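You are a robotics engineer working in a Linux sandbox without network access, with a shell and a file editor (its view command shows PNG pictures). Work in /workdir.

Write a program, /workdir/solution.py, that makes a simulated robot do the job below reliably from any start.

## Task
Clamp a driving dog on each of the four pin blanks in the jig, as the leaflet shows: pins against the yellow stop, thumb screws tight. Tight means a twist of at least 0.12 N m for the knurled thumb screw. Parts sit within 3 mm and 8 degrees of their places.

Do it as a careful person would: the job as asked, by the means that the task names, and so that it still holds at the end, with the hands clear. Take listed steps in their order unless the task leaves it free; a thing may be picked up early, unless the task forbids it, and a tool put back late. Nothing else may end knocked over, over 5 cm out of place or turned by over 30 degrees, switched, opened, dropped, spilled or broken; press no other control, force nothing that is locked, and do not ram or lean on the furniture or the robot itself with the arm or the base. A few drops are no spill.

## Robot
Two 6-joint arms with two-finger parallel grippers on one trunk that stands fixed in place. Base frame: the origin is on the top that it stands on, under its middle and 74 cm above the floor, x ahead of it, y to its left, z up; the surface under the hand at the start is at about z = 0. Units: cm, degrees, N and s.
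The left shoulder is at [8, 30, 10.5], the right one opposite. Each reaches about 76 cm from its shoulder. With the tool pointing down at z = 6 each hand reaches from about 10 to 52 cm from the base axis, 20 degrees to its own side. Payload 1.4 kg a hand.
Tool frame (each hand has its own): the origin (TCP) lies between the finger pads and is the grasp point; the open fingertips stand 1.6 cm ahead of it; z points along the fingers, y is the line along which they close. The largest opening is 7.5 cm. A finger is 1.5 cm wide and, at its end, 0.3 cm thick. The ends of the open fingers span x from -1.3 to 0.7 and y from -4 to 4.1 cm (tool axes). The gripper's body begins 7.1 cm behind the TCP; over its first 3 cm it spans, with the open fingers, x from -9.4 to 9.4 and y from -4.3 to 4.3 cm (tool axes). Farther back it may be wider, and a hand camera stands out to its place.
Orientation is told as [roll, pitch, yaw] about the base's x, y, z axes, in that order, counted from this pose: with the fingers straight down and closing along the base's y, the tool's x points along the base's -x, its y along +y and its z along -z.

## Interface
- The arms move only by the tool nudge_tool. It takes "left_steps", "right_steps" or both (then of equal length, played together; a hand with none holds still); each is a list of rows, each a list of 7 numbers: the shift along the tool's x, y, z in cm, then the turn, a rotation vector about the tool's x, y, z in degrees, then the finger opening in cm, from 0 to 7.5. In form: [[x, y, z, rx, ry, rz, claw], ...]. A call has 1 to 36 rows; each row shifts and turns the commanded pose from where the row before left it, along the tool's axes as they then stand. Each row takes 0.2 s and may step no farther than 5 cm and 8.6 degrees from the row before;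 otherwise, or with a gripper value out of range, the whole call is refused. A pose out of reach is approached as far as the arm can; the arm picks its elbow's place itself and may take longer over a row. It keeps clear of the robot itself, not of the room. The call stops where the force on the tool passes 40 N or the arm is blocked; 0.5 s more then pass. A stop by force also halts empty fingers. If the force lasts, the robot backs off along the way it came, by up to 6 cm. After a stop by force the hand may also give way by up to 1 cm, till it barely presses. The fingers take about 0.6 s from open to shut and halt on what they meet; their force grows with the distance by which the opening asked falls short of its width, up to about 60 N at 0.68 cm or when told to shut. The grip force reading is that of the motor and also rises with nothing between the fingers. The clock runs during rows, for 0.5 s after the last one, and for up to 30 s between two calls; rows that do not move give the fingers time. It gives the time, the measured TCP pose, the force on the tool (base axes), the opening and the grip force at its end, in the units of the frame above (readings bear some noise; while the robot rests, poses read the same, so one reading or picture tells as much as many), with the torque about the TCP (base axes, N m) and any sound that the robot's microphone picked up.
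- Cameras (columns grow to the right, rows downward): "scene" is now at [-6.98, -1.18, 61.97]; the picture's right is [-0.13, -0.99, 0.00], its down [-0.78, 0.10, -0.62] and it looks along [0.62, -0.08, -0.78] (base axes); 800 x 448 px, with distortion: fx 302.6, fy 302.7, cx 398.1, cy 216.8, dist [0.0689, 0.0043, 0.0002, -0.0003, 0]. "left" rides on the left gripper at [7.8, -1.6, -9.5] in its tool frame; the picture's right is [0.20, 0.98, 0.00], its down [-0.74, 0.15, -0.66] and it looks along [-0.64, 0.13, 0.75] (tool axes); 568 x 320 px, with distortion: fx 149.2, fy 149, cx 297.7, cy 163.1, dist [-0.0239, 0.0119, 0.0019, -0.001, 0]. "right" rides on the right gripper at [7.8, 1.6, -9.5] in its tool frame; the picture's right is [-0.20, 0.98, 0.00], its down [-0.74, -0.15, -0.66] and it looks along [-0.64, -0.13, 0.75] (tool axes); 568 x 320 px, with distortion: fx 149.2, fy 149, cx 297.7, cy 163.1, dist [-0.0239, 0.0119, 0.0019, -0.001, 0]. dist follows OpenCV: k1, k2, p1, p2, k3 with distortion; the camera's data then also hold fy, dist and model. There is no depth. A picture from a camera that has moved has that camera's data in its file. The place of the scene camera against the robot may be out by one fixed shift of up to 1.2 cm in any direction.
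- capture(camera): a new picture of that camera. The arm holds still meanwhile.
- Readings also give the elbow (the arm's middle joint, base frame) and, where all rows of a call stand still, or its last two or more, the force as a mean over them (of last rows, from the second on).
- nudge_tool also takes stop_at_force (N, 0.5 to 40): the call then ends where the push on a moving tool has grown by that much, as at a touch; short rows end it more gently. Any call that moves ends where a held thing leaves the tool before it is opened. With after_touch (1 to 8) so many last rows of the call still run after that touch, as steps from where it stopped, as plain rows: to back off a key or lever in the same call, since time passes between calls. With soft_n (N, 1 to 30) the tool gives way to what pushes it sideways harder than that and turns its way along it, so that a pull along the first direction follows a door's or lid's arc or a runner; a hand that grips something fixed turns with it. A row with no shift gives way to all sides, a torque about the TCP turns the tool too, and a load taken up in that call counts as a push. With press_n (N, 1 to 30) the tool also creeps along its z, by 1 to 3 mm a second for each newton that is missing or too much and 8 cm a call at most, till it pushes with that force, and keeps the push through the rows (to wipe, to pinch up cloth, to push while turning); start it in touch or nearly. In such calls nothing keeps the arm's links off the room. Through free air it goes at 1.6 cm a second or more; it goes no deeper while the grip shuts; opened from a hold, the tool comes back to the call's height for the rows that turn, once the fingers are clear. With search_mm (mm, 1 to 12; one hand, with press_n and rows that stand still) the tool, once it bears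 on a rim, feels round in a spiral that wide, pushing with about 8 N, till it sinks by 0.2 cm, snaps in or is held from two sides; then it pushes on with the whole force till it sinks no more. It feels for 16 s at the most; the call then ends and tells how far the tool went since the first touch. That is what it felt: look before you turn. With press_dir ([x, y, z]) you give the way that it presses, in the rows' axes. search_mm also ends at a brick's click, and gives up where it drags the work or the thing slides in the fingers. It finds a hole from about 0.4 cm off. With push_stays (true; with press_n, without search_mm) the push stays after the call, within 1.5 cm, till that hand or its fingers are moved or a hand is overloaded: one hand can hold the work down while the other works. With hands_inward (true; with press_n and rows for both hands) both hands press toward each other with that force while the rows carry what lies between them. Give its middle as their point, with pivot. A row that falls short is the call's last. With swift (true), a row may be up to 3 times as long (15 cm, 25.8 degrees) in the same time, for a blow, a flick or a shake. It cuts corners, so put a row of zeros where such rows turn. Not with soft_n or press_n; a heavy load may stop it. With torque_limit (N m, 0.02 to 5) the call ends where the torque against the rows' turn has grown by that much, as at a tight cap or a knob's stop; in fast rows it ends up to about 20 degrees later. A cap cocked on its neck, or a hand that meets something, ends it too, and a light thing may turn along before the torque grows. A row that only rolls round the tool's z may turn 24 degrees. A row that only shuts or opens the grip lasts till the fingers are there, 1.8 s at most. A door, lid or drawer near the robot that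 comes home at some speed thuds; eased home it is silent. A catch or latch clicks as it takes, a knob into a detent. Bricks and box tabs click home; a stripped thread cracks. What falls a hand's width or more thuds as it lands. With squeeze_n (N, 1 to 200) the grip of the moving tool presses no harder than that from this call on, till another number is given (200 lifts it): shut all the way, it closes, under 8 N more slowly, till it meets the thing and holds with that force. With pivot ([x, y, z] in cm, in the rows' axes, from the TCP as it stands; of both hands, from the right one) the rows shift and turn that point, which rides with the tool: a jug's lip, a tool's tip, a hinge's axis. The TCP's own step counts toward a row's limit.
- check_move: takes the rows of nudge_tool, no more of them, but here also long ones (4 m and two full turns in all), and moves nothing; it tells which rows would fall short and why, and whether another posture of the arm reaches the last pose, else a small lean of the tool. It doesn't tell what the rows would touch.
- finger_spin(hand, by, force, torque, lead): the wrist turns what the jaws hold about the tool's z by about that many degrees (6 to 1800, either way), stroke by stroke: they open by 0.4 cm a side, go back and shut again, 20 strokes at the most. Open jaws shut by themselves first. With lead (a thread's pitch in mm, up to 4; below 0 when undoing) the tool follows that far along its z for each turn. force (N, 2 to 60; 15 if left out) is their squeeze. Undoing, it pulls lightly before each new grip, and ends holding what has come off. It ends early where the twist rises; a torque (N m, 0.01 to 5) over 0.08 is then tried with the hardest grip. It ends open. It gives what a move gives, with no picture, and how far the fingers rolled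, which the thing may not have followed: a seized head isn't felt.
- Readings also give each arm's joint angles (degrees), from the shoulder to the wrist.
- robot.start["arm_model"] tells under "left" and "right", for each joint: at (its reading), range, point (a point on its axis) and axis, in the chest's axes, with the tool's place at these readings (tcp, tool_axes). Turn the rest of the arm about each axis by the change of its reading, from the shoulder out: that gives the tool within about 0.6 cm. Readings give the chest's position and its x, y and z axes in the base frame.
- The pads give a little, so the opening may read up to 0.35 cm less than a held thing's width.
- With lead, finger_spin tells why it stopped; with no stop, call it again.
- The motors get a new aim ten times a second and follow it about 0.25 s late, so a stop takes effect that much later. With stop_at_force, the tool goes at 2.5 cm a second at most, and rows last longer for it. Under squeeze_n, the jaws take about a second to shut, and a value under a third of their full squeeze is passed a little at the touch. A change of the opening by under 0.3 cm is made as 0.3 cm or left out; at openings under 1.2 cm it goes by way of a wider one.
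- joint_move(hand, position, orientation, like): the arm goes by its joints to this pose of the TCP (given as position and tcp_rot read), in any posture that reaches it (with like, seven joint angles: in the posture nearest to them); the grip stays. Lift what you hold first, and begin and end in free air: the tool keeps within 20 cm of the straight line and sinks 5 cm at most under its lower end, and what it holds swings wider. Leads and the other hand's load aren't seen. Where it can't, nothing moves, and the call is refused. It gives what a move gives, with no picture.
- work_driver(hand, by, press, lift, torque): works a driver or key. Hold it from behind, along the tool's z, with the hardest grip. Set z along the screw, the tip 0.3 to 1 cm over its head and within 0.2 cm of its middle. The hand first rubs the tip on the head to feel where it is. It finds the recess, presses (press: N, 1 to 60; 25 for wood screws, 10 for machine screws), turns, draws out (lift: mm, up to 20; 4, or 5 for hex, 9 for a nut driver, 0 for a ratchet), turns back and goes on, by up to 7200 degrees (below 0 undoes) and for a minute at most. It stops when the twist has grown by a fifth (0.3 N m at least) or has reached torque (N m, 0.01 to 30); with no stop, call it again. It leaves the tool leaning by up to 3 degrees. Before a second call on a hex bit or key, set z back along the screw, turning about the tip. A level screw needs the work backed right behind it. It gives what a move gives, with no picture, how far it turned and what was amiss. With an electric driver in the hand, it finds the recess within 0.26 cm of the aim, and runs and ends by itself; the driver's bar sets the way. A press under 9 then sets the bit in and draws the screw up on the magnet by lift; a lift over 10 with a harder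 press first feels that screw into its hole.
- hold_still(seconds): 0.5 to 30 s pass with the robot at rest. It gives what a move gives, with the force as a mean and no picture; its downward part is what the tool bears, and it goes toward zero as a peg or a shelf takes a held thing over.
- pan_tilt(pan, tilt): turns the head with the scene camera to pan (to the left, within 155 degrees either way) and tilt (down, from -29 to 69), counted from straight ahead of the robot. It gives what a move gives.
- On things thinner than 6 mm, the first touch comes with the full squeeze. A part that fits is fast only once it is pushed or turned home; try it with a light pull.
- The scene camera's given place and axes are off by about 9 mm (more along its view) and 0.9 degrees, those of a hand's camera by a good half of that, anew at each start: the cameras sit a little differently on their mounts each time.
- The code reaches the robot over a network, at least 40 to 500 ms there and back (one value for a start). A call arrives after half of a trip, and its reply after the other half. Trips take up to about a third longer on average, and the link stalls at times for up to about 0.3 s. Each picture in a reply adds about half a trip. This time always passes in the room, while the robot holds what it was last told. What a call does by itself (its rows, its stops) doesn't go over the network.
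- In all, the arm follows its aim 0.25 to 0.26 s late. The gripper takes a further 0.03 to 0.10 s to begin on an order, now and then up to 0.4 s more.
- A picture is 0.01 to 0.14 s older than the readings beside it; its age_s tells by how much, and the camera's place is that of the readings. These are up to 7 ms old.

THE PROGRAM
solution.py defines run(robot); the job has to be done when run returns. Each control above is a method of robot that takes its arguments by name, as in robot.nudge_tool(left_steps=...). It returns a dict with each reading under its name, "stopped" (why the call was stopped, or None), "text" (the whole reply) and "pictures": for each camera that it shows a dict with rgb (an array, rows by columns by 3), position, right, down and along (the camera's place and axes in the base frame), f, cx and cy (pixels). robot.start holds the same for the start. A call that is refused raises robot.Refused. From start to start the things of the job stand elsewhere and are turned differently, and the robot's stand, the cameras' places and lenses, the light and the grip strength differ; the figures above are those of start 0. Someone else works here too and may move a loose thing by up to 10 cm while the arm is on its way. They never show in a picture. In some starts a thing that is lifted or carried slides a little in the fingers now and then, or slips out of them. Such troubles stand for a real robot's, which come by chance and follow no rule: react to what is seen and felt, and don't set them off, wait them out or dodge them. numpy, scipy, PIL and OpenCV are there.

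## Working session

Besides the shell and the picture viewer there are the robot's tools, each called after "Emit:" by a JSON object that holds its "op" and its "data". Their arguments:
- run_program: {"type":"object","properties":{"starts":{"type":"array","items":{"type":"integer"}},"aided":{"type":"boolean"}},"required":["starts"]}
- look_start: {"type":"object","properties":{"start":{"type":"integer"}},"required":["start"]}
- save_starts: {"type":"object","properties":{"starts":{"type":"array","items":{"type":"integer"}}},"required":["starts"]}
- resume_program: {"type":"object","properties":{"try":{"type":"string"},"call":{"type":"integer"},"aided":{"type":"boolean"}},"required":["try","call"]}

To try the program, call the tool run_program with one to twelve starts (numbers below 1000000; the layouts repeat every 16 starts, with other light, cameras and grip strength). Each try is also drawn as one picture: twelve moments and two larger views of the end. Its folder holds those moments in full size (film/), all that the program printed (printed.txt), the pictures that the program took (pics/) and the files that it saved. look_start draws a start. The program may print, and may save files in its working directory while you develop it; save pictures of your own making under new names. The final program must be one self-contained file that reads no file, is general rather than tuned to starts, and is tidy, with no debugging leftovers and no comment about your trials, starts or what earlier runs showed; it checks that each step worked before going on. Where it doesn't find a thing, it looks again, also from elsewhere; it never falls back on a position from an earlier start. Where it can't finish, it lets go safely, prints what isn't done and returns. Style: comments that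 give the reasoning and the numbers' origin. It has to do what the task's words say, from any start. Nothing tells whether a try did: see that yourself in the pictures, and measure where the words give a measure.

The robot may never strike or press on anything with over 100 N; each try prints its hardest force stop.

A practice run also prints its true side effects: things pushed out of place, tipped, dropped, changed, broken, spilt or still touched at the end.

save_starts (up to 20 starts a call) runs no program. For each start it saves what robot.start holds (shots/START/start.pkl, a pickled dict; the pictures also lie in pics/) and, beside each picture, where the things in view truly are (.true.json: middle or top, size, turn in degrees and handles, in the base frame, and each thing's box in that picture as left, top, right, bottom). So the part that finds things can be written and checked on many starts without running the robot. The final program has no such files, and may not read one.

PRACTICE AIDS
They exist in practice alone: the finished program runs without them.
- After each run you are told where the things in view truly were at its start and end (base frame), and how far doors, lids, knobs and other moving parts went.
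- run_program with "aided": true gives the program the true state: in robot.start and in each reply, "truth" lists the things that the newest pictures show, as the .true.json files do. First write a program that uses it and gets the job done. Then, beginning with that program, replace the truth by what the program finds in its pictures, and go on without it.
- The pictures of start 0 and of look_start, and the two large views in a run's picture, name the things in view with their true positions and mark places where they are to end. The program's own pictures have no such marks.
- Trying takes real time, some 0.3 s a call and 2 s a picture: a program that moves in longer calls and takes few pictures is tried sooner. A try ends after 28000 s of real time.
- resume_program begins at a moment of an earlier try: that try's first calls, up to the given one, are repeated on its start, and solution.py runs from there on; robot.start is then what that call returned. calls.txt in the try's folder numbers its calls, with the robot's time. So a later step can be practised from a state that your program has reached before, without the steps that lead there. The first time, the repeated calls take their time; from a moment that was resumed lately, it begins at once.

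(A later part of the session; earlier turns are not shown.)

```bash
cd /workdir; ls src dev runs; wc -l src/*.py; cat src/a_geometry.py src/b_chain.py src/c_shapes.py
```

```text
dev:
ba.py
base0.py
build.py
cal.py
crop.py
ctx.sh
dbg.py
drops.py
dry.py
e1.py
e2.py
e3.py
edit.py
env.sh
find_test.py
fing.pkl
fing.py
held.py
kin0.py
layouts.py
lib.py
parts.py
plan_test.py
post.py
sheet.py
show.py
stat.py
tail.sh
v001.jpg
v002.jpg
v003.jpg
v004.jpg
v005.jpg
v006.jpg
v007.jpg
v008.jpg
v009.jpg
v010.jpg
v011.jpg
v012.jpg
v013.jpg
v014.jpg
v015.jpg
v016.jpg
v017.jpg
v018.jpg
v019.jpg
v020.jpg
v021.jpg
v022.jpg
v023.jpg
v024.jpg
v025.jpg
v026.jpg
vis0.py
x1.py
x10.py
x11.py
x2.py
x3.py
x4.py
x5.py
x6.py
x7.py
x8.py
x9.py

runs:
002_start4
003_start4
004_start4
005_start4
006_start8
008_start4
008_start5
008_start7
008_start8
009_start4
010_start4
011_start4
012_start4
013_start4
014_start4
015_start4
016_start4
017_start4
018_start4
019_start4
019_start5
019_start7
020_start1
020_start10
020_start11
020_start13
020_start17
020_start20
020_start21
020_start23
020_start24
020_start6
020_start8
020_start9
021_start3
022_start0
022_start12
022_start14
022_start15
022_start17
022_start2
022_start3
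022_start6
022_start9
023_start0
023_start15
023_start3
023_start6
023_start9
024_start15
024_start3
024_start9
025_start101
025_start102
025_start104
025_start108
025_start110
025_start111
025_start112
025_start114
026_start0
026_start1
026_start2
026_start3
026_start4
026_start5
026_start6
026_start7
027_start0
027_start1
027_start3
027_start4
027_start5
027_start7
028_start102
029_start0
029_start1
029_start14
029_start3
029_start4
029_start6
030_start200
030_start201
030_start202
030_start203
030_start204
030_start205
030_start206
030_start207
030_start208
030_start209
030_start210
030_start211

src:
a_geometry.py
b_chain.py
c_shapes.py
d_belief.py
e_view.py
f_plan_view.py
g_arm.py
h_room.py
i_grasp.py
j_bench.py
k_eyes.py
l_hand.py
m_job.py
m_loose.py
n_run.py
    87 src/a_geometry.py
   120 src/b_chain.py
   166 src/c_shapes.py
   106 src/d_belief.py
   248 src/e_view.py
   109 src/f_plan_view.py
   263 src/g_arm.py
   135 src/h_room.py
    81 src/i_grasp.py
    87 src/j_bench.py
   149 src/k_eyes.py
   180 src/l_hand.py
   260 src/m_job.py
   172 src/m_loose.py
   112 src/n_run.py
  2275 total
"""Clamps a driving dog on each of four pin blanks, in the leaflet's order: dogs, pins, thumb screws.

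The holes leave under a millimetre of room, while the arms read centimetres wrong and stick in
their joints. So the program keeps one estimate (a Kalman filter) of where each thing is and of how
each arm and camera errs, feeds it by fitting the things' outlines to the pictures, and steers the
joints with their friction allowed for. Units: cm, degrees, N. A pose is a 4 x 4 matrix.
"""
from contextlib import suppress

import cv2
import numpy as np
from scipy.fft import irfft2, rfft2
from scipy.optimize import linear_sum_assignment
from scipy.sparse.csgraph import dijkstra
from scipy.spatial.transform import Rotation


class Trouble(Exception):
    """A step did not work; the text says what was seen or felt."""


class Stopped(Trouble):
    """The robot did not carry a move through."""


class Missing(Trouble):
    def __init__(self, thing):
        super().__init__(f'the {thing.kind} is not seen where it should be')
        self.thing = thing


# ---------------------------------------------------------------------------------- geometry

def frame(place=(0, 0, 0), axes=np.eye(3)):
    pose = np.eye(4)
    pose[:3, :3], pose[:3, 3] = axes, place
    return pose


def shift(x=0, y=0, z=0):
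    return frame((x, y, z))


def turn(x=0, y=0, z=0):
    return step((0, 0, 0, x, y, z))


def step(move):
    """The pose reached by a shift (first three numbers) and a rotation vector (last three)."""
    return frame(move[:3], cv2.Rodrigues(np.radians(np.array(move[3:], float)))[0])


def inv(pose):
    return frame(-pose[:3, 3] @ pose[:3, :3], pose[:3, :3].T)


def gap(a, b):
    """The step, in a's axes, that leads from pose a to pose b."""
    d = inv(a) @ b
    return np.r_[d[:3, 3], Rotation.from_matrix(d[:3, :3]).as_rotvec(degrees=True)]


def apply(pose, points):
    return np.asarray(points) @ pose[:3, :3].T + pose[:3, 3]


def norm(v):
    return np.sqrt(np.einsum('...i,...i', v, v))


def unit(v):
    return v / (norm(v)[..., None] + 1e-12)


def angle(a, b):
    return np.degrees(np.arccos(np.clip(np.einsum('...i,...i', unit(a), unit(b)), -1, 1)))


def line(a, b, count):
    """Poses along the straight way from a to b, without a itself."""
    return np.array([a @ step(gap(a, b) * k / count) for k in range(1, count + 1)])


UP = np.array([0., 0, 1])
DOWNWARD = np.diag([-1., 1, -1, 1])  # the tool's pose at roll = pitch = yaw = 0


# -------------------------------------------------------------------------------- kinematics

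JOINTS = [0, 1, 3, 4, 5, 6]  # of the seven angles in a reading, the third never moves
SQUARE = np.array([0., 0, 90, 0, 90, 0])  # upper arm upright, forearm and tool straight ahead
TIP = 1.6  # the fingertips stand this far ahead of the TCP


def hand_balls():
    """Balls that fill the gripper, as (x, y, z, radius, finger) with the fingers shut.

    A finger is a wedge whose outline was measured in the hand cameras' pictures; the body's
    sizes are those of the robot's description.
    """
    balls = []
    for z in (1.45, 1, .5, 0, -.6, -1.3, -2.1, -3, -4, -5, -6.2):
        back = np.interp(-z, (-1.6, 3.7, 4.8), (-.8, -4.6, -9.4))
        front = np.interp(-z, (-1.6, 1.3), (.5, .7))
        radius = np.interp(-z, (-1.6, 1.3, 5), (.15, .4, 1.35))
        count = int((front - back - 2 * radius) / max(.6, 1.5 * radius)) + 2
        for x in np.linspace(back + radius, front - radius, count):
            balls += [(x, side * radius, z, radius, side) for side in (-1, 1)]
    balls += [(x, y, -8.3, 1.5, 0) for x in (-8, -5.6, -3.2, -.7) for y in (-2.9, 0, 2.9)]
    balls += [(-4.4, 0, z, 3.3, 0) for z in (-11, -14, -17)]
    return np.array(balls + [(-8, 0, -10, 1.6, 0)])


HAND_BALLS = hand_balls()
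# (link, ahead of the base axis, height, radius) in the square posture, from the scene pictures
LINK_BALLS = np.array(
    [(0, 0, 3, 4.6), (0, 1, 9.5, 5), (1, 2, 16, 3.6), (1, 2, 21, 3.6), (1, 2, 26, 4),
     (1, 2, 31, 5), (1, 2, 37, 5.5), (2, 5, 43, 5.8), (2, 12, 44, 4.5), (2, 17, 44, 4.2),
     (2, 22, 44, 4.2), (2, 27, 43.5, 4.5), (3, 30, 46, 4), (3, 34, 48.5, 3.8)])


class Chain:
    """One arm as its motors see it: poses from joint angles and back, for many at once."""

    def __init__(self, start, side):
        model = start['arm_model'][side]
        chest = frame(start['chest position'], np.transpose(start['chest axes']))
        self.low, self.high = np.array(model['range'], float)[JOINTS].T
        self.zero = np.array(model['at'])[JOINTS]
        self.points = apply(chest, model['point'])[JOINTS]
        self.axes = unit(np.array(model['axis'])[JOINTS] @ chest[:3, :3].T)
        axes = Rotation.from_matrix(np.transpose(model['tool_axes'])).as_matrix()
        self.tcp = chest @ frame(model['tcp'], axes)
        # Counted from the square posture, the links' lengths can be read off directly.
        self.points, self.axes, self.tcp = self.joints(SQUARE)
        self.zero = SQUARE
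        self.base = self.points[0]

    def links(self, q):
        """How each link has moved from the posture self.zero."""
        a = np.radians(q - self.zero)[..., None, None]
        k = np.cross(np.eye(3), self.axes[:, None])
        links = np.zeros(a.shape[:-2] + (4, 4))
        links[..., :3, :3] = np.eye(3) + np.sin(a) * k + (1 - np.cos(a)) * (k @ k)
        links[..., :3, 3] = self.points - (links[..., :3, :3] @ self.points[..., None])[..., 0]
        links[..., 3, 3] = 1
        for j in range(1, 6):
            links[..., j, :, :] = links[..., j - 1, :, :] @ links[..., j, :, :]
        return links

    def tool(self, q):
        return self.links(q)[..., 5, :, :] @ self.tcp

    def joints(self, q):
        """Each joint's point and axis, and the tool's pose."""
        links = self.links(q)
        points = (links[:, :3, :3] @ self.points[..., None])[..., 0] + links[:, :3, 3]
        return points, (links[:, :3, :3] @ self.axes[..., None])[..., 0], links[5] @ self.tcp

    def jacobian(self, q):
        """The tool's step, in its own axes, for a degree of each joint."""
        points, axes, tool = self.joints(q)
        moves = np.radians(np.cross(axes, tool[:3, 3] - points))
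        return np.c_[moves @ tool[:3, :3], axes @ tool[:3, :3]].T

    def solve(self, poses):
        """Elbow-up joint angles for the poses; NaN beyond the arm's length."""
        shoulder, elbow, wrist, crossing = self.points[1:5].copy()
        crossing[2] = self.points[5, 2]  # where the last two joints' axes meet
        upper, fore, neck = norm(elbow - shoulder), norm(wrist - elbow), crossing[0] - wrist[0]
        w = poses[..., :3, :3] @ apply(inv(self.tcp), crossing) + poses[..., :3, 3] - self.base
        swing = np.arctan2(w[..., 1], w[..., 0])
        a = poses[..., :3, :3] @ self.tcp[:3, :3].T
        c, s = np.cos(swing)[..., None], np.sin(swing)[..., None]
        ahead, aside = c * a[..., 0, :] + s * a[..., 1, :], c * a[..., 1, :] - s * a[..., 0, :]
        pitch = np.arctan2(-a[..., 2, 0], ahead[..., 0])
        yaw = np.arcsin(np.clip(aside[..., 0], -1, 1))
        roll = np.arctan2(-aside[..., 2], aside[..., 1])
        r = norm(w[..., :2]) - neck * np.cos(pitch) - (shoulder - self.base)[0]
        z = w[..., 2] + neck * np.sin(pitch) - (shoulder - self.base)[2]
        bend = (r * r + z * z - upper ** 2 - fore ** 2) / (2 * upper * fore)
        bend = np.arccos(np.where(abs(bend) < 1, bend, np.nan))
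        lean = np.arctan2(r, z) - np.arctan2(fore * np.sin(bend), upper + fore * np.cos(bend))
        bend = bend + np.arcsin((wrist - elbow)[2] / fore) - np.pi / 2
        q = np.stack([swing, lean, bend, pitch - lean - bend, yaw, roll], -1)
        return SQUARE + np.degrees(q) * np.sign(self.axes.sum(1))

    def margin(self, q):
        """Degrees left to the nearest limit.

        The elbow is kept from straightening (at 14) and the shoulder from leaning far back,
        where no camera has looked.
        """
        low = np.maximum(self.low, (-180, -45, 20, -180, 10, -180))
        return np.nan_to_num(np.minimum(q - low, self.high - q).min(-1), nan=-99)

    def balls(self, q, hand):
        """Centres of the link balls and then of the hand's balls, for each posture in q."""
        links = self.links(q)
        own = links[..., LINK_BALLS[:, 0].astype(int), :3, :]
        x, y = self.base[0] + LINK_BALLS[:, 1:2], self.base[1]
        arm = own[..., 0] * x + own[..., 1] * y + own[..., 2] * LINK_BALLS[:, 2:3] + own[..., 3]
        tool = links[..., 5, :, :] @ self.tcp
        held = hand[:, :3] @ np.swapaxes(tool[..., :3, :3], -1, -2) + tool[..., None, :3, 3]
        return np.concatenate([arm, held], -2), np.r_[LINK_BALLS[:, 3], hand[:, 3]]


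# ------------------------------------------------------------------------------------ shapes
# All sizes were measured by fitting these outlines to close pictures from several sides.

class Shape:
    """Edges for the cameras to find, convex lumps that hide things, and bounds for the arms."""

    def __init__(self):
        self.edges, self.lumps, self.bounds = [], [], []

    @staticmethod
    def layout(outline, level, axis):
        points = np.full((len(outline), 3), float(level))
        points[:, [(axis + 1) % 3, (axis + 2) % 3]] = outline
        return points

    def prism(self, outline, low, high, axis=2, smooth=False, lumps=(slice(None),), foot=True):
        """An anticlockwise outline drawn out along an axis.

        A smooth side shows only as a silhouette. lumps splits a hollow outline into convex parts.
        Without foot, the lower edges are left out: they are lost in shadow or in the next part.
        """
        a, b, end = self.layout(outline, low, axis), self.layout(outline, high, axis), np.eye(3)[axis]
        sides = unit(np.cross(np.roll(a, -1, 0) - a, end))
        for i in range(len(a)):
            self.edges += [(b[i - 1], b[i], sides[i - 1], end, False),
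                           (a[i], b[i], sides[i - 1], sides[i], smooth)]
            if foot:
                self.edges.append((a[i - 1], a[i], sides[i - 1], -end, False))
        for part in lumps:
            sides = unit(np.cross(np.roll(a[part], -1, 0) - a[part], end))
            self.lumps.append(np.c_[np.r_[sides, [end, -end]],
                                    np.r_[(sides * a[part]).sum(1), high, -low]])
        axes = np.roll(np.eye(3), 2 - axis, 1)
        corner, far = a.min(0), b.max(0)
        self.bounds.append((frame((corner + far) / 2, axes), (far - corner) @ axes / 2, smooth))
        return self

    def box(self, x0, x1, y0, y1, z0, z1, **options):
        return self.prism([(x0, y0), (x1, y0), (x1, y1), (x0, y1)], z0, z1, **options)

    @staticmethod
    def circle(middle, radius, count):
        t = (np.arange(count) + .5) * 2 * np.pi / count
        return middle + radius * (1 + 3.3 / count ** 2) * np.c_[np.cos(t), np.sin(t)]

    def rod(self, radius, low, high, axis=2, middle=(0, 0), **options):
        return self.prism(self.circle(middle, radius, 24), low, high, axis, True, **options)

    def rim(self, radius, level, axis=2, middle=(0, 0), facing=1):
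        """The mouth of a hole."""
        a, out = self.layout(self.circle(middle, radius, 16), level, axis), np.eye(3)[axis] * facing
        self.edges += [(a[i - 1], a[i], out, out, False) for i in range(16)]
        return self

    def done(self):
        """Packs the lists into arrays and lays points 1.2 mm apart along the edges."""
        a, b, self.face1, self.face2, self.smooth = map(np.array, zip(*self.edges))
        counts = np.ceil(norm(b - a) / .12).astype(int)
        self.owner = np.repeat(np.arange(len(a)), counts)
        along = np.concatenate([(np.arange(n) + .5) / n for n in counts])[:, None]
        self.points = a[self.owner] + along * (b - a)[self.owner]
        self.strides = ((b - a) / counts[:, None])[self.owner]
        self.middles = (a + b) / 2
        self.planes = np.concatenate(self.lumps)
        self.first = np.cumsum([0] + [len(lump) for lump in self.lumps[:-1]])
        corner, far = np.r_[a, b].min(0), np.r_[a, b].max(0)
        self.hull = (frame((corner + far) / 2), (far - corner) / 2, False)
        return self

    def hides(self, eye, points):
        """Whether the sight lines from eye to the points pass through the shape."""
        rise = (points - eye) @ self.planes[:, :3].T + 1e-9
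        reach = (self.planes[:, 3] - .03 - self.planes[:, :3] @ eye) / rise
        enter = np.maximum.reduceat(np.where(rise < 0, reach, 0), self.first, 1)
        leave = np.minimum.reduceat(np.where(rise > 0, reach, 1), self.first, 1)
        return (enter < leave).any(1)


# The jig's origin is on the table under the middle of the row of holes; x points to the stop.
STATIONS = (-10.5, -3.5, 3.5, 10.5)
RAIL_TOP, STOP_FACE, AXIS_HEIGHT = 4.02, 2.13, 5.64
V_BLOCKS, V_HALF = (-10.6, -3.4), .7


def jig_shape():
    jig = Shape().box(-12.71, 3.25, -15.86, 15.86, 0, .86, foot=False)
    jig.box(-1.19, 1.23, -12.98, 12.98, .86, RAIL_TOP).box(STOP_FACE, 3.12, -12.96, 12.96, .86, 6.34)
    cheek = np.array([(RAIL_TOP, .775), (4.49, .775), (4.86, .924), (4.86, 1.21), (RAIL_TOP, 1.21)])
    vee = np.array([(0, .86), (1.49, .86), (1.49, 6.05), (1.24, 6.05), (0, 4.815),
                    (-1.24, 6.05), (-1.49, 6.05), (-1.49, .86)])
    for y in STATIONS:
        jig.prism(cheek, y - 1.4, y + 1.4, 1).prism(cheek[::-1] * (1, -1), y - 1.4, y + 1.4, 1)
        jig.rim(.37, RAIL_TOP, middle=(0, y))
        for x in V_BLOCKS:
            jig.prism(vee + (y, 0), x - V_HALF, x + V_HALF, 0, lumps=(slice(5), [4, 5, 6, 7, 0]))
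    return jig.done()


# A dog's origin is the middle of its ring, x along the bore, z toward the threaded boss.
BOSS_TOP, TAIL = 1.9, 4.6
# A screw's origin is the middle of its head, a pin's its own middle with x along it.
HEAD_RADIUS, HEAD_HALF, SHANK = 1.09, .5, 2.3
PIN_RADIUS, PIN_HALF = .6, 7.5


def dog_shape():
    dog = Shape().rod(1.7, -.69, .69, 0).rim(.78, .69, 0).rim(.78, -.69, 0, facing=-1)
    dog.rod(.65, 1.4, BOSS_TOP, foot=False).rim(.3, BOSS_TOP)
    return dog.rod(.3, -TAIL, -1.5).done()


def rest_shape():
    rest = Shape()
    for side in (-1, 1):
        y0, y1 = sorted((3.43 * side, 5. * side))
        rest.box(-8.2, 8.2, y0, y1, 0, 2)
        for x in np.add.outer(PIN_PLACES, (-1.035, 1.035)).ravel():
            rest.box(x - .345, x + .345, y0, y1, 2, 2.68, foot=False)
        rest.box(7.4 * side - .8, 7.4 * side + .8, -3.43, 3.43, 0, .8)
    return rest.done()


def sheet_at(height):
    """How far behind its easel's middle the leaflet is at a height: it leans back by 30 degrees."""
    return height * .571 - 9.9


def leaflet_shape():
    """An A3 sheet on an easel. Only the sheet is sought; the easel is given its full width."""
    low, high = (sheet_at(.4), .4), (sheet_at(26.1), 26.1)
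    sheet = Shape().prism([low, (low[0] + .3, .3), (high[0] + .3, 26), high], -21.2, 21.2, 0)
    corners = np.array([(-21.2, *low), (21.2, *low), (21.2, *high), (-21.2, *high)])
    front = np.array([0, -.87, .5])
    sheet.edges = [(corners[i - 1], corners[i], front, -front, False) for i in range(4)]
    sheet.bounds = [(shift(0, sheet_at(13.2), 13.2) @ turn(-30), np.array([21.2, .3, 15]), False),
                    (shift(0, 5.5, 10) @ turn(20), np.array([21.2, .3, 10.6]), False),
                    (shift(0, 0, .3), np.array([21.2, 9.65, .3]), False)]
    return sheet.done()


PIN_PLACES = (-6.3, -2.1, 2.1, 6.3)
SHAPES = {
    'jig': jig_shape(),
    'leaflet': leaflet_shape(),
    'dog': dog_shape(),
    'pin': Shape().rod(PIN_RADIUS, .06 - PIN_HALF, PIN_HALF - .06, 0).done(),
    'screw': Shape().rod(HEAD_RADIUS, -HEAD_HALF, HEAD_HALF).rod(.3, -SHANK, -.4).done(),
    'dog block': Shape().box(-5.75, 5.75, -5.25, 5.25, 0, 2.8).done(),
    'pin rest': rest_shape(),
    'screw block': Shape().box(-4.5, 4.5, -4.5, 4.5, 0, 1.72).done(),
}
STORES = {'dog': 'dog block', 'pin': 'pin rest', 'screw': 'screw block'}
# where the parts wait in their stores
PLACES = {
    'dog': [shift(x, y, 5) @ turn(z=90) for x in (-3.2, 3.2) for y in (-3.2, 3.2)],
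    'pin': [shift(x, 0, 2.6) @ turn(z=90) for x in PIN_PLACES],
    'screw': [shift(x, y, 2.7) for x in (-2.6, 2.6) for y in (-2.6, 2.6)],
}
# balls (x, y, z, radius) round a part that is carried
PART_BALLS = {
    'dog': np.array([(0, 0, 0, 1.8)] + [(0, 0, z, .35) for z in np.linspace(-TAIL + .3, -2, 4)]),
    'pin': np.array([(x, 0, 0, .7) for x in np.linspace(-7, 7, 13)]),
    'screw': np.array([(0, 0, 0, 1.2), (0, 0, .3 - SHANK, .35)]),
}
```

```bash
cd /workdir; cat src/d_belief.py src/e_view.py
```

```text
# ------------------------------------------------------------------------------- the estimate

class Belief:
    """A Kalman filter over all unknown errors. It also stands for the base frame."""
    kind = 'table'

    def __init__(self):
        self.x, self.cov = np.zeros(0), np.zeros((0, 0))

    def pose(self):
        return np.eye(4)

    def unknowns(self):
        return np.zeros(0, int)

    def add(self, spread):
        index = np.arange(len(spread)) + len(self.x)
        self.x, self.cov = np.pad(self.x, (0, len(index))), np.pad(self.cov, (0, len(index)))
        self.loosen(index, spread)
        return index

    def loosen(self, index, spread):
        """Adds doubt: a spread for each unknown, or a matrix with a likely step in each column."""
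        steps = spread if np.ndim(spread) == 2 else np.eye(len(index)) * spread
        self.cov[np.ix_(index, index)] += steps @ steps.T

    def relation(self, a, b):
        """b's pose in a's frame, the unknowns that bear on it, and its step for each of them."""
        index = np.setxor1d(a.unknowns(), b.unknowns())
        pose, slopes = inv(a.pose()) @ b.pose(), []
        for i in index:
            self.x[i] += 1e-4
            d = inv(a.pose() @ pose) @ b.pose() * 1e4
            self.x[i] -= 1e-4
            slopes.append([*d[:3, 3], *np.degrees([d[2, 1], d[0, 2], d[1, 0]])])
        return pose, index, np.transpose(slopes)

    def expect(self, a, b):
        """b's pose in a's frame and the covariance of its error, in b's axes."""
        pose, index, slopes = self.relation(a, b)
        return pose, slopes @ self.cov[np.ix_(index, index)] @ slopes.T + 1e-6 * np.eye(6)

    def learn(self, a, b, pose, weight, pull=np.zeros(6)):
        """Takes in a measurement of b's pose in a's frame.

        It comes as the curvature (weight) and slope (pull) of its log likelihood at pose, so
        that it may leave some directions open. The second round mends the linearisation.
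        """
        before = self.x.copy()
        for _ in range(2):
            now, index, slopes = self.relation(a, b)
            cross = self.cov[:, index] @ slopes.T
            gain = cross @ np.linalg.inv(np.eye(6) + weight @ slopes @ cross[index])
            miss = slopes @ (self.x - before)[index] - gap(pose, now)
            self.x = before + gain @ (weight @ miss + pull)
        self.cov -= gain @ weight @ cross.T
        self.cov = (self.cov + self.cov.T) / 2


class Thing:
    """Something rigid whose pose on its parent (the table, a store, a hand) is uncertain."""

    def __init__(self, belief, kind, parent=None, pose=np.eye(4), spread=np.zeros(6)):
        self.belief, self.kind, self.shape = belief, kind, SHAPES.get(kind)
        self.index = belief.add(np.zeros(6))
        self.put(parent, pose, spread)

    def put(self, parent, pose, spread):
        """Forgets what was known; with no parent, the thing's place is unknown."""
        self.parent, self.nominal = parent, pose
        self.belief.x[self.index] = self.belief.cov[self.index] = self.belief.cov[:, self.index] = 0
        self.loosen(spread)

    def loosen(self, spread):
        self.belief.loosen(self.index, spread)

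    def pass_to(self, parent, spread, snap=None):
        """Changes the parent and keeps what is known of the pose.

        snap turns that pose into the one that the new parent enforces, and also gives the
        directions (rows of steps) in which it does.
        """
        pose, index, slopes = self.belief.relation(parent, self)
        if snap:
            pose, fixed = snap(pose)
            slopes = slopes - fixed.T @ fixed @ slopes
        cov = self.belief.cov
        cross = slopes @ cov[index]
        cross[:, self.index] = cross[:, index] @ slopes.T
        cov[self.index], cov[:, self.index] = cross, cross.T
        self.parent, self.nominal, self.belief.x[self.index] = parent, pose, 0
        self.loosen(spread)

    def local(self):
        return self.nominal @ step(self.belief.x[self.index])

    def pose(self):
        return self.parent.pose() @ self.local()

    def unknowns(self):
        return np.r_[self.parent.unknowns(), self.index]

    def known(self):
        return self.parent is not None and (not isinstance(self.parent, Thing) or self.parent.known())


# ------------------------------------------------------------------------------------ seeing

BINS = 8  # edge directions are told apart in steps of 22.5 degrees


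def ramp(value, zero, one):
    return np.clip((value - zero) / (one - zero), 0, 1).astype(np.float32)


def sample(image, pixels, method=cv2.INTER_LINEAR):
    return cv2.remap(image, pixels.astype(np.float32), None, method)


def shadowed(eye, points, centres, radii):
    """Whether the sight lines from eye to the points pass through any of the balls."""
    rays, centres = points - eye, centres - eye
    dots, lengths = rays @ centres.T, norm(rays)[:, None] ** 2
    t = np.clip(dots / lengths, 0, 1)
    return (norm(centres) ** 2 - t * (2 * dots - t * lengths) < radii ** 2).any(1)


class Fit:
    """An outline laid on a picture: its pose before the camera and how well the edges agree."""
    pose, weight, pull = np.eye(4), np.zeros((6, 6)), np.zeros(6)
    count, quality, surprise = 0, 0., 0.

    def merit(self):
        """Edges found beyond the third that clutter yields by chance, less the prior's doubt."""
        return (self.quality - .3) * self.count - self.surprise / 2


class View:
    """One picture, with the camera that took it and whatever may stand in its way."""

    def __init__(self, picture, eye, things, balls):
        self.eye, self.belief, self.things, self.balls = eye, eye.belief, things, balls
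        self.focal = np.array([picture['f'], picture['fy']])
        self.centre, self.lens = np.array([picture['cx'], picture['cy']]), picture['dist']
        image = picture['rgb'].astype(np.float32)
        self.size = np.array(image.shape[1::-1])
        # Exposure differs between cameras, so all are brought to one brightness.
        self.image = image * (130 / np.percentile(image[::4, ::4].mean(2), 70)).astype(np.float32)
        self.nearest, self.taken = None, np.zeros(image.shape[:2], np.float32)

    def pixels(self, points):
        p = points[..., :2] / np.maximum(points[..., 2:], .1)
        r = np.minimum(norm(p)[..., None] ** 2, 9)
        k1, k2, p1, p2, k3 = self.lens
        skew = np.array([p2, p1])
        bent = p * (1 + r * (k1 + r * (k2 + r * k3)) + 2 * (p @ skew)[..., None]) + r * skew
        return bent * self.focal + self.centre

    def framed(self, points, border=3):
        uv = self.pixels(points)
        return (points[..., 2] > 1) & ((uv > border) & (uv < self.size - 1 - border)).all(-1)

    def outline(self, group, spacing=3.):
        """Visible points, some pixels apart, on a group's edges, in its first member's frame."""
        camera, home = self.eye.pose(), inv(group[0].pose())
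        points, strides = [], []
        for thing in group:
            shape, pose = thing.shape, thing.pose()
            seen = inv(camera) @ pose
            sight = inv(seen)[:3, 3] - shape.middles
            one, two = (sight * shape.face1).sum(1) > 0, (sight * shape.face2).sum(1) > 0
            facing = np.where(shape.smooth, one ^ two, one | two)[shape.owner]
            p, s = shape.points[facing], shape.strides[facing]
            inside = self.framed(apply(seen, p))
            p, s = p[inside], s[inside]
            run = np.cumsum(norm(self.pixels(apply(seen, p + s)) - self.pixels(apply(seen, p))))
            kept = np.diff(run // spacing, prepend=0) > 0
            points.append(apply(pose, p[kept]))
            strides.append(s[kept] @ pose[:3, :3].T)
        points, strides = np.concatenate(points), np.concatenate(strides)
        if group[0].kind != 'fingers':
            free = ~self.hidden(points)
            points, strides = points[free], strides[free]
        return apply(home, points), strides @ home[:3, :3].T

    def hidden(self, points):
        eye = self.eye.pose()[:3, 3]
        hidden = shadowed(eye, points, *self.balls)
        for thing in self.things:
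            if thing.known():
                pose, (middle, half, _) = thing.pose(), thing.shape.hull
                near = ~hidden & shadowed(eye, points, (pose @ middle)[None, :3, 3], norm(half))
                if near.any():
                    hidden[near] = thing.shape.hides(apply(inv(pose), eye), apply(inv(pose), points[near]))
        return hidden

    def explain(self, but):
        """Sets aside the edges of all known things but one, so that its outline cannot lean on them."""
        things = [thing for thing in self.things if thing.known() and thing is not but]
        points = apply(inv(self.eye.pose()) @ things[0].pose(), self.outline(things, .7)[0])
        self.taken[tuple(np.rint(self.pixels(points)).astype(int).T[::-1])] = 1
        self.nearest, self.taken = None, cv2.dilate(self.taken, cv2.getStructuringElement(cv2.MORPH_CROSS, (3, 3)))

    def shelve(self, lost):
        """Keeps the picture for a search: the camera's pose is fixed, and misleading areas are set aside.

        Those are the print on the leaflet, the gleam on other parts, and the arms.
        """
        camera = self.eye.pose()
        self.eye = Thing(self.belief, 'camera', self.belief, camera, [.07] * 3 + [.2] * 3)
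        for thing in self.things:
            if thing.known() and thing.kind in ('leaflet', *STORES):
                middle = thing.shape.hull[0][:3, 3]
                points = apply(inv(camera) @ thing.pose(), middle + 1.13 * (thing.shape.points - middle))
                uv = self.pixels(points[points[:, 2] > .3 * norm(points)]).astype(np.int32)
                if len(uv):
                    cv2.fillConvexPoly(self.taken, cv2.convexHull(uv), 1)
        self.balls = self.balls[0], self.balls[1] + .25
        self.explain(but=lost)

    def project(self, pose, points, strides):
        """Pixels, directions across the edges, and the pixels' motion for each step of the pose."""
        uv = self.pixels(apply(pose, points))
        across = unit(self.pixels(apply(pose, points + strides / 10)) - uv)[:, ::-1] * (-1, 1)
        flow = [self.pixels(apply(pose @ step(d), points)) - uv for d in np.eye(6) * 1e-3]
        return uv, across, np.stack(flow, -1) * 1e3

    def edge_table(self):
        """For each direction and pixel, the nearest edge pixel that runs about that way."""
        if self.nearest is None:
            soft = cv2.GaussianBlur(self.image, (0, 0), .7)
            gx, gy = cv2.Sobel(soft, -1, 1, 0), cv2.Sobel(soft, -1, 0, 1)
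            edges = cv2.Canny(gx.astype(np.int16), gy.astype(np.int16), 25, 50, L2gradient=True) > 255 * self.taken
            twice = np.arctan2(2 * (gx * gy).sum(2), (gx * gx - gy * gy).sum(2))
            tables = []
            for k in range(BINS):
                chosen = edges & (np.cos(twice - 2 * np.pi * k / BINS) > .7)
                chosen[0, 0] = True
                _, label = cv2.distanceTransformWithLabels(
                    (~chosen).astype(np.uint8), cv2.DIST_L2, 5, labelType=cv2.DIST_LABEL_PIXEL)
                tables.append(np.argwhere(chosen)[:, ::-1].astype(np.int16)[label - 1])
            self.nearest = np.array(tables)
        return self.nearest

    def toward_edges(self, uv, across):
        """For each pixel, the step to the nearest edge that lies the same way."""
        kind = np.rint(np.arctan2(across[:, 1], across[:, 0]) * BINS / np.pi).astype(int) % BINS
        cell = np.clip(np.rint(uv), 0, self.size - 1).astype(int)
        return self.edge_table()[kind, cell[..., 1], cell[..., 0]] - uv

    def scan(self, thing, shifts):
        """Tries a thing's outline at many shifts; returns the best score and the shift that has it."""
        points, strides = self.outline([thing], 4)
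        if len(points) < 9:
            return -np.inf, shifts[0]
        thin = slice(None, None, len(points) // 50 + 1)
        camera, pose = inv(self.eye.pose()), thing.pose()
        uv, ahead = self.pixels(apply(camera @ pose, [points[thin], (points + strides / 10)[thin]]))
        motion = self.pixels(apply(camera, pose[:3, 3] + shifts)) - self.pixels((camera @ pose)[:3, 3])
        misses = norm(self.toward_edges(uv + motion[:, None], (ahead - uv)[:, ::-1] * (-1, 1)))
        scores = (np.exp(-.5 * (misses / 1.7) ** 2) - .45).sum(1) / np.sqrt(len(uv))
        return scores.max(), shifts[scores.argmax()]

    def search(self, pose, cov, points, strides):
        """Steps from the expected pose that lay the outline on edges, the best few first.

        Thousands of draws from the prior are ranked by their distance to like edges, and the
        best of them are pulled onto those edges.
        """
        thin = slice(None, None, len(points) // 160 + 1)
        uv, across, flow = self.project(pose, points[thin], strides[thin])
        slopes = np.einsum('ni,nik->nk', across, flow)
        doubt = np.sqrt(np.einsum('nik,kl,nil', flow, cov, flow) / len(uv))
        if doubt < 1.2:
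            return [np.zeros(6)]
        firm = np.linalg.inv(cov)

        def misses(moves):
            turned = Rotation.from_rotvec(moves[:, 3:], degrees=True).as_matrix()
            moved = points[thin] @ turned.transpose(0, 2, 1) + moves[:, None, :3]
            return self.toward_edges(self.pixels(apply(pose, moved)), across)

        def ranked(moves, reach):
            near = np.exp(-.5 * (norm(misses(moves)) / reach) ** 2).sum(1)
            return moves[np.argsort(.25 * ((moves @ firm) * moves).sum(1) - near)]

        draws = np.random.default_rng(0).normal(size=(int(min(3000, 100 + 30 * doubt ** 2)), 6))
        draws[0] = 0
        reach = np.clip(doubt / 3, 1.5, 5)
        moves = ranked(1.3 * draws @ np.linalg.cholesky(cov).T, reach)[:120]
        for reach in np.geomspace(reach * 1.5, 1.2, 8):
            miss = misses(moves)
            weighted = (1 + (norm(miss) / reach) ** 2)[..., None] ** -2 * slopes / reach ** 2
            pull = np.einsum('hnk,hn->hk', weighted, (miss * across).sum(2)) - moves @ firm
            curve = weighted.transpose(0, 2, 1) @ slopes + firm
            moves = moves + np.linalg.solve(curve, pull[..., None])[..., 0]
        best = []
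        for move in ranked(moves, 1):
            if len(best) < 3 and all(norm(flow @ (move - other)).mean() > 1.5 for other in best):
                best.append(move)
        return best

    def edges_near(self, uv, across, reach):
        """Offset across each point to the likeliest edge, to a fraction of a pixel, and its strength."""
        offsets = np.arange(-np.ceil(reach) - 1, np.ceil(reach) + 1.1, .5)
        comb, along = uv[:, None] + offsets[:, None] * across[:, None], across[:, None, ::-1] * (1, -1)
        before, on, after = (sample(self.image, comb + k * along, cv2.INTER_CUBIC) for k in (-1, 0, 1))
        profile = (before + on + after) / 3
        slope = norm(profile[:, 2:] - profile[:, :-2])
        left, mid, right = slope[:, :-2], slope[:, 1:-1], slope[:, 2:]
        peak = (mid >= left) & (mid > right)
        offset = offsets[2:-2] + peak * .25 * (right - left) / np.maximum(2 * mid - left - right, 1e-6)
        # A slope of 10 grey levels a pixel counts half; so does an edge that crosses at 30 degrees.
        askew = norm(after - before)[:, 2:-2] / 2
        strength = peak * mid ** 2 / (mid ** 2 + 3 * askew ** 2 + 100)
        pick = np.arange(len(uv)), np.argmax(strength * np.exp(-(offset / reach) ** 2), 1)
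        return offset[pick], strength[pick]

    def refine(self, expected, cov, move, points, strides):
        fit, firm = Fit(), np.linalg.inv(cov)
        fit.pose = expected @ step(move)
        for reach in (2.5, 2, 1.5, 1.5):
            uv, across, flow = self.project(fit.pose, points, strides)
            offset, strength = self.edges_near(uv, across, reach)
            fresh = sample(self.taken, (uv + offset[:, None] * across)[None])[0] < .5
            strength = strength * fresh * self.framed(apply(fit.pose, points))
            slopes, move = np.einsum('ni,nik->nk', across, flow), np.zeros(6)
            for scale in (.7, .5, .35, .35):
                # Neighbouring points err alike, so each counts as if it were good to 0.7 pixels.
                trust = strength / (1 + ((offset - slopes @ move) / (reach * scale)) ** 2) ** 2 / .5
                fit.weight = (slopes.T * trust) @ slopes
                pull = slopes.T @ (trust * offset) - firm @ gap(expected, fit.pose)
                move = np.linalg.solve(fit.weight + firm, pull)
            fit.pose, offset = fit.pose @ step(move), offset - slopes @ move
        fit.pull, moved = slopes.T @ (trust * offset), gap(expected, fit.pose)
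        fit.count, fit.surprise = fresh.sum(), moved @ firm @ moved
        fit.quality = np.sum(ramp(strength, .15, .6) * (abs(offset) < .7)) / max(fit.count, 12)
        return fit

    def fit(self, group):
        """Fits the outline of things that move as one, starting from what is believed of the first."""
        points, strides = self.outline(group)
        if len(points) < 12:
            return Fit()
        expected, cov = self.belief.expect(self.eye, group[0])
        return max((self.refine(expected, cov, move, points, strides)
                    for move in self.search(expected, cov, points, strides)), key=Fit.merit)

    def accept(self, thing, fit):
        # However many edges agree, the shapes themselves are only true to 0.1 mm and 0.05 degrees.
        floor = np.linalg.inv(np.eye(6) + fit.weight * np.repeat((.01, .05), 3) ** 2)
        self.belief.learn(self.eye, thing, fit.pose, floor @ fit.weight, floor @ fit.pull)
```

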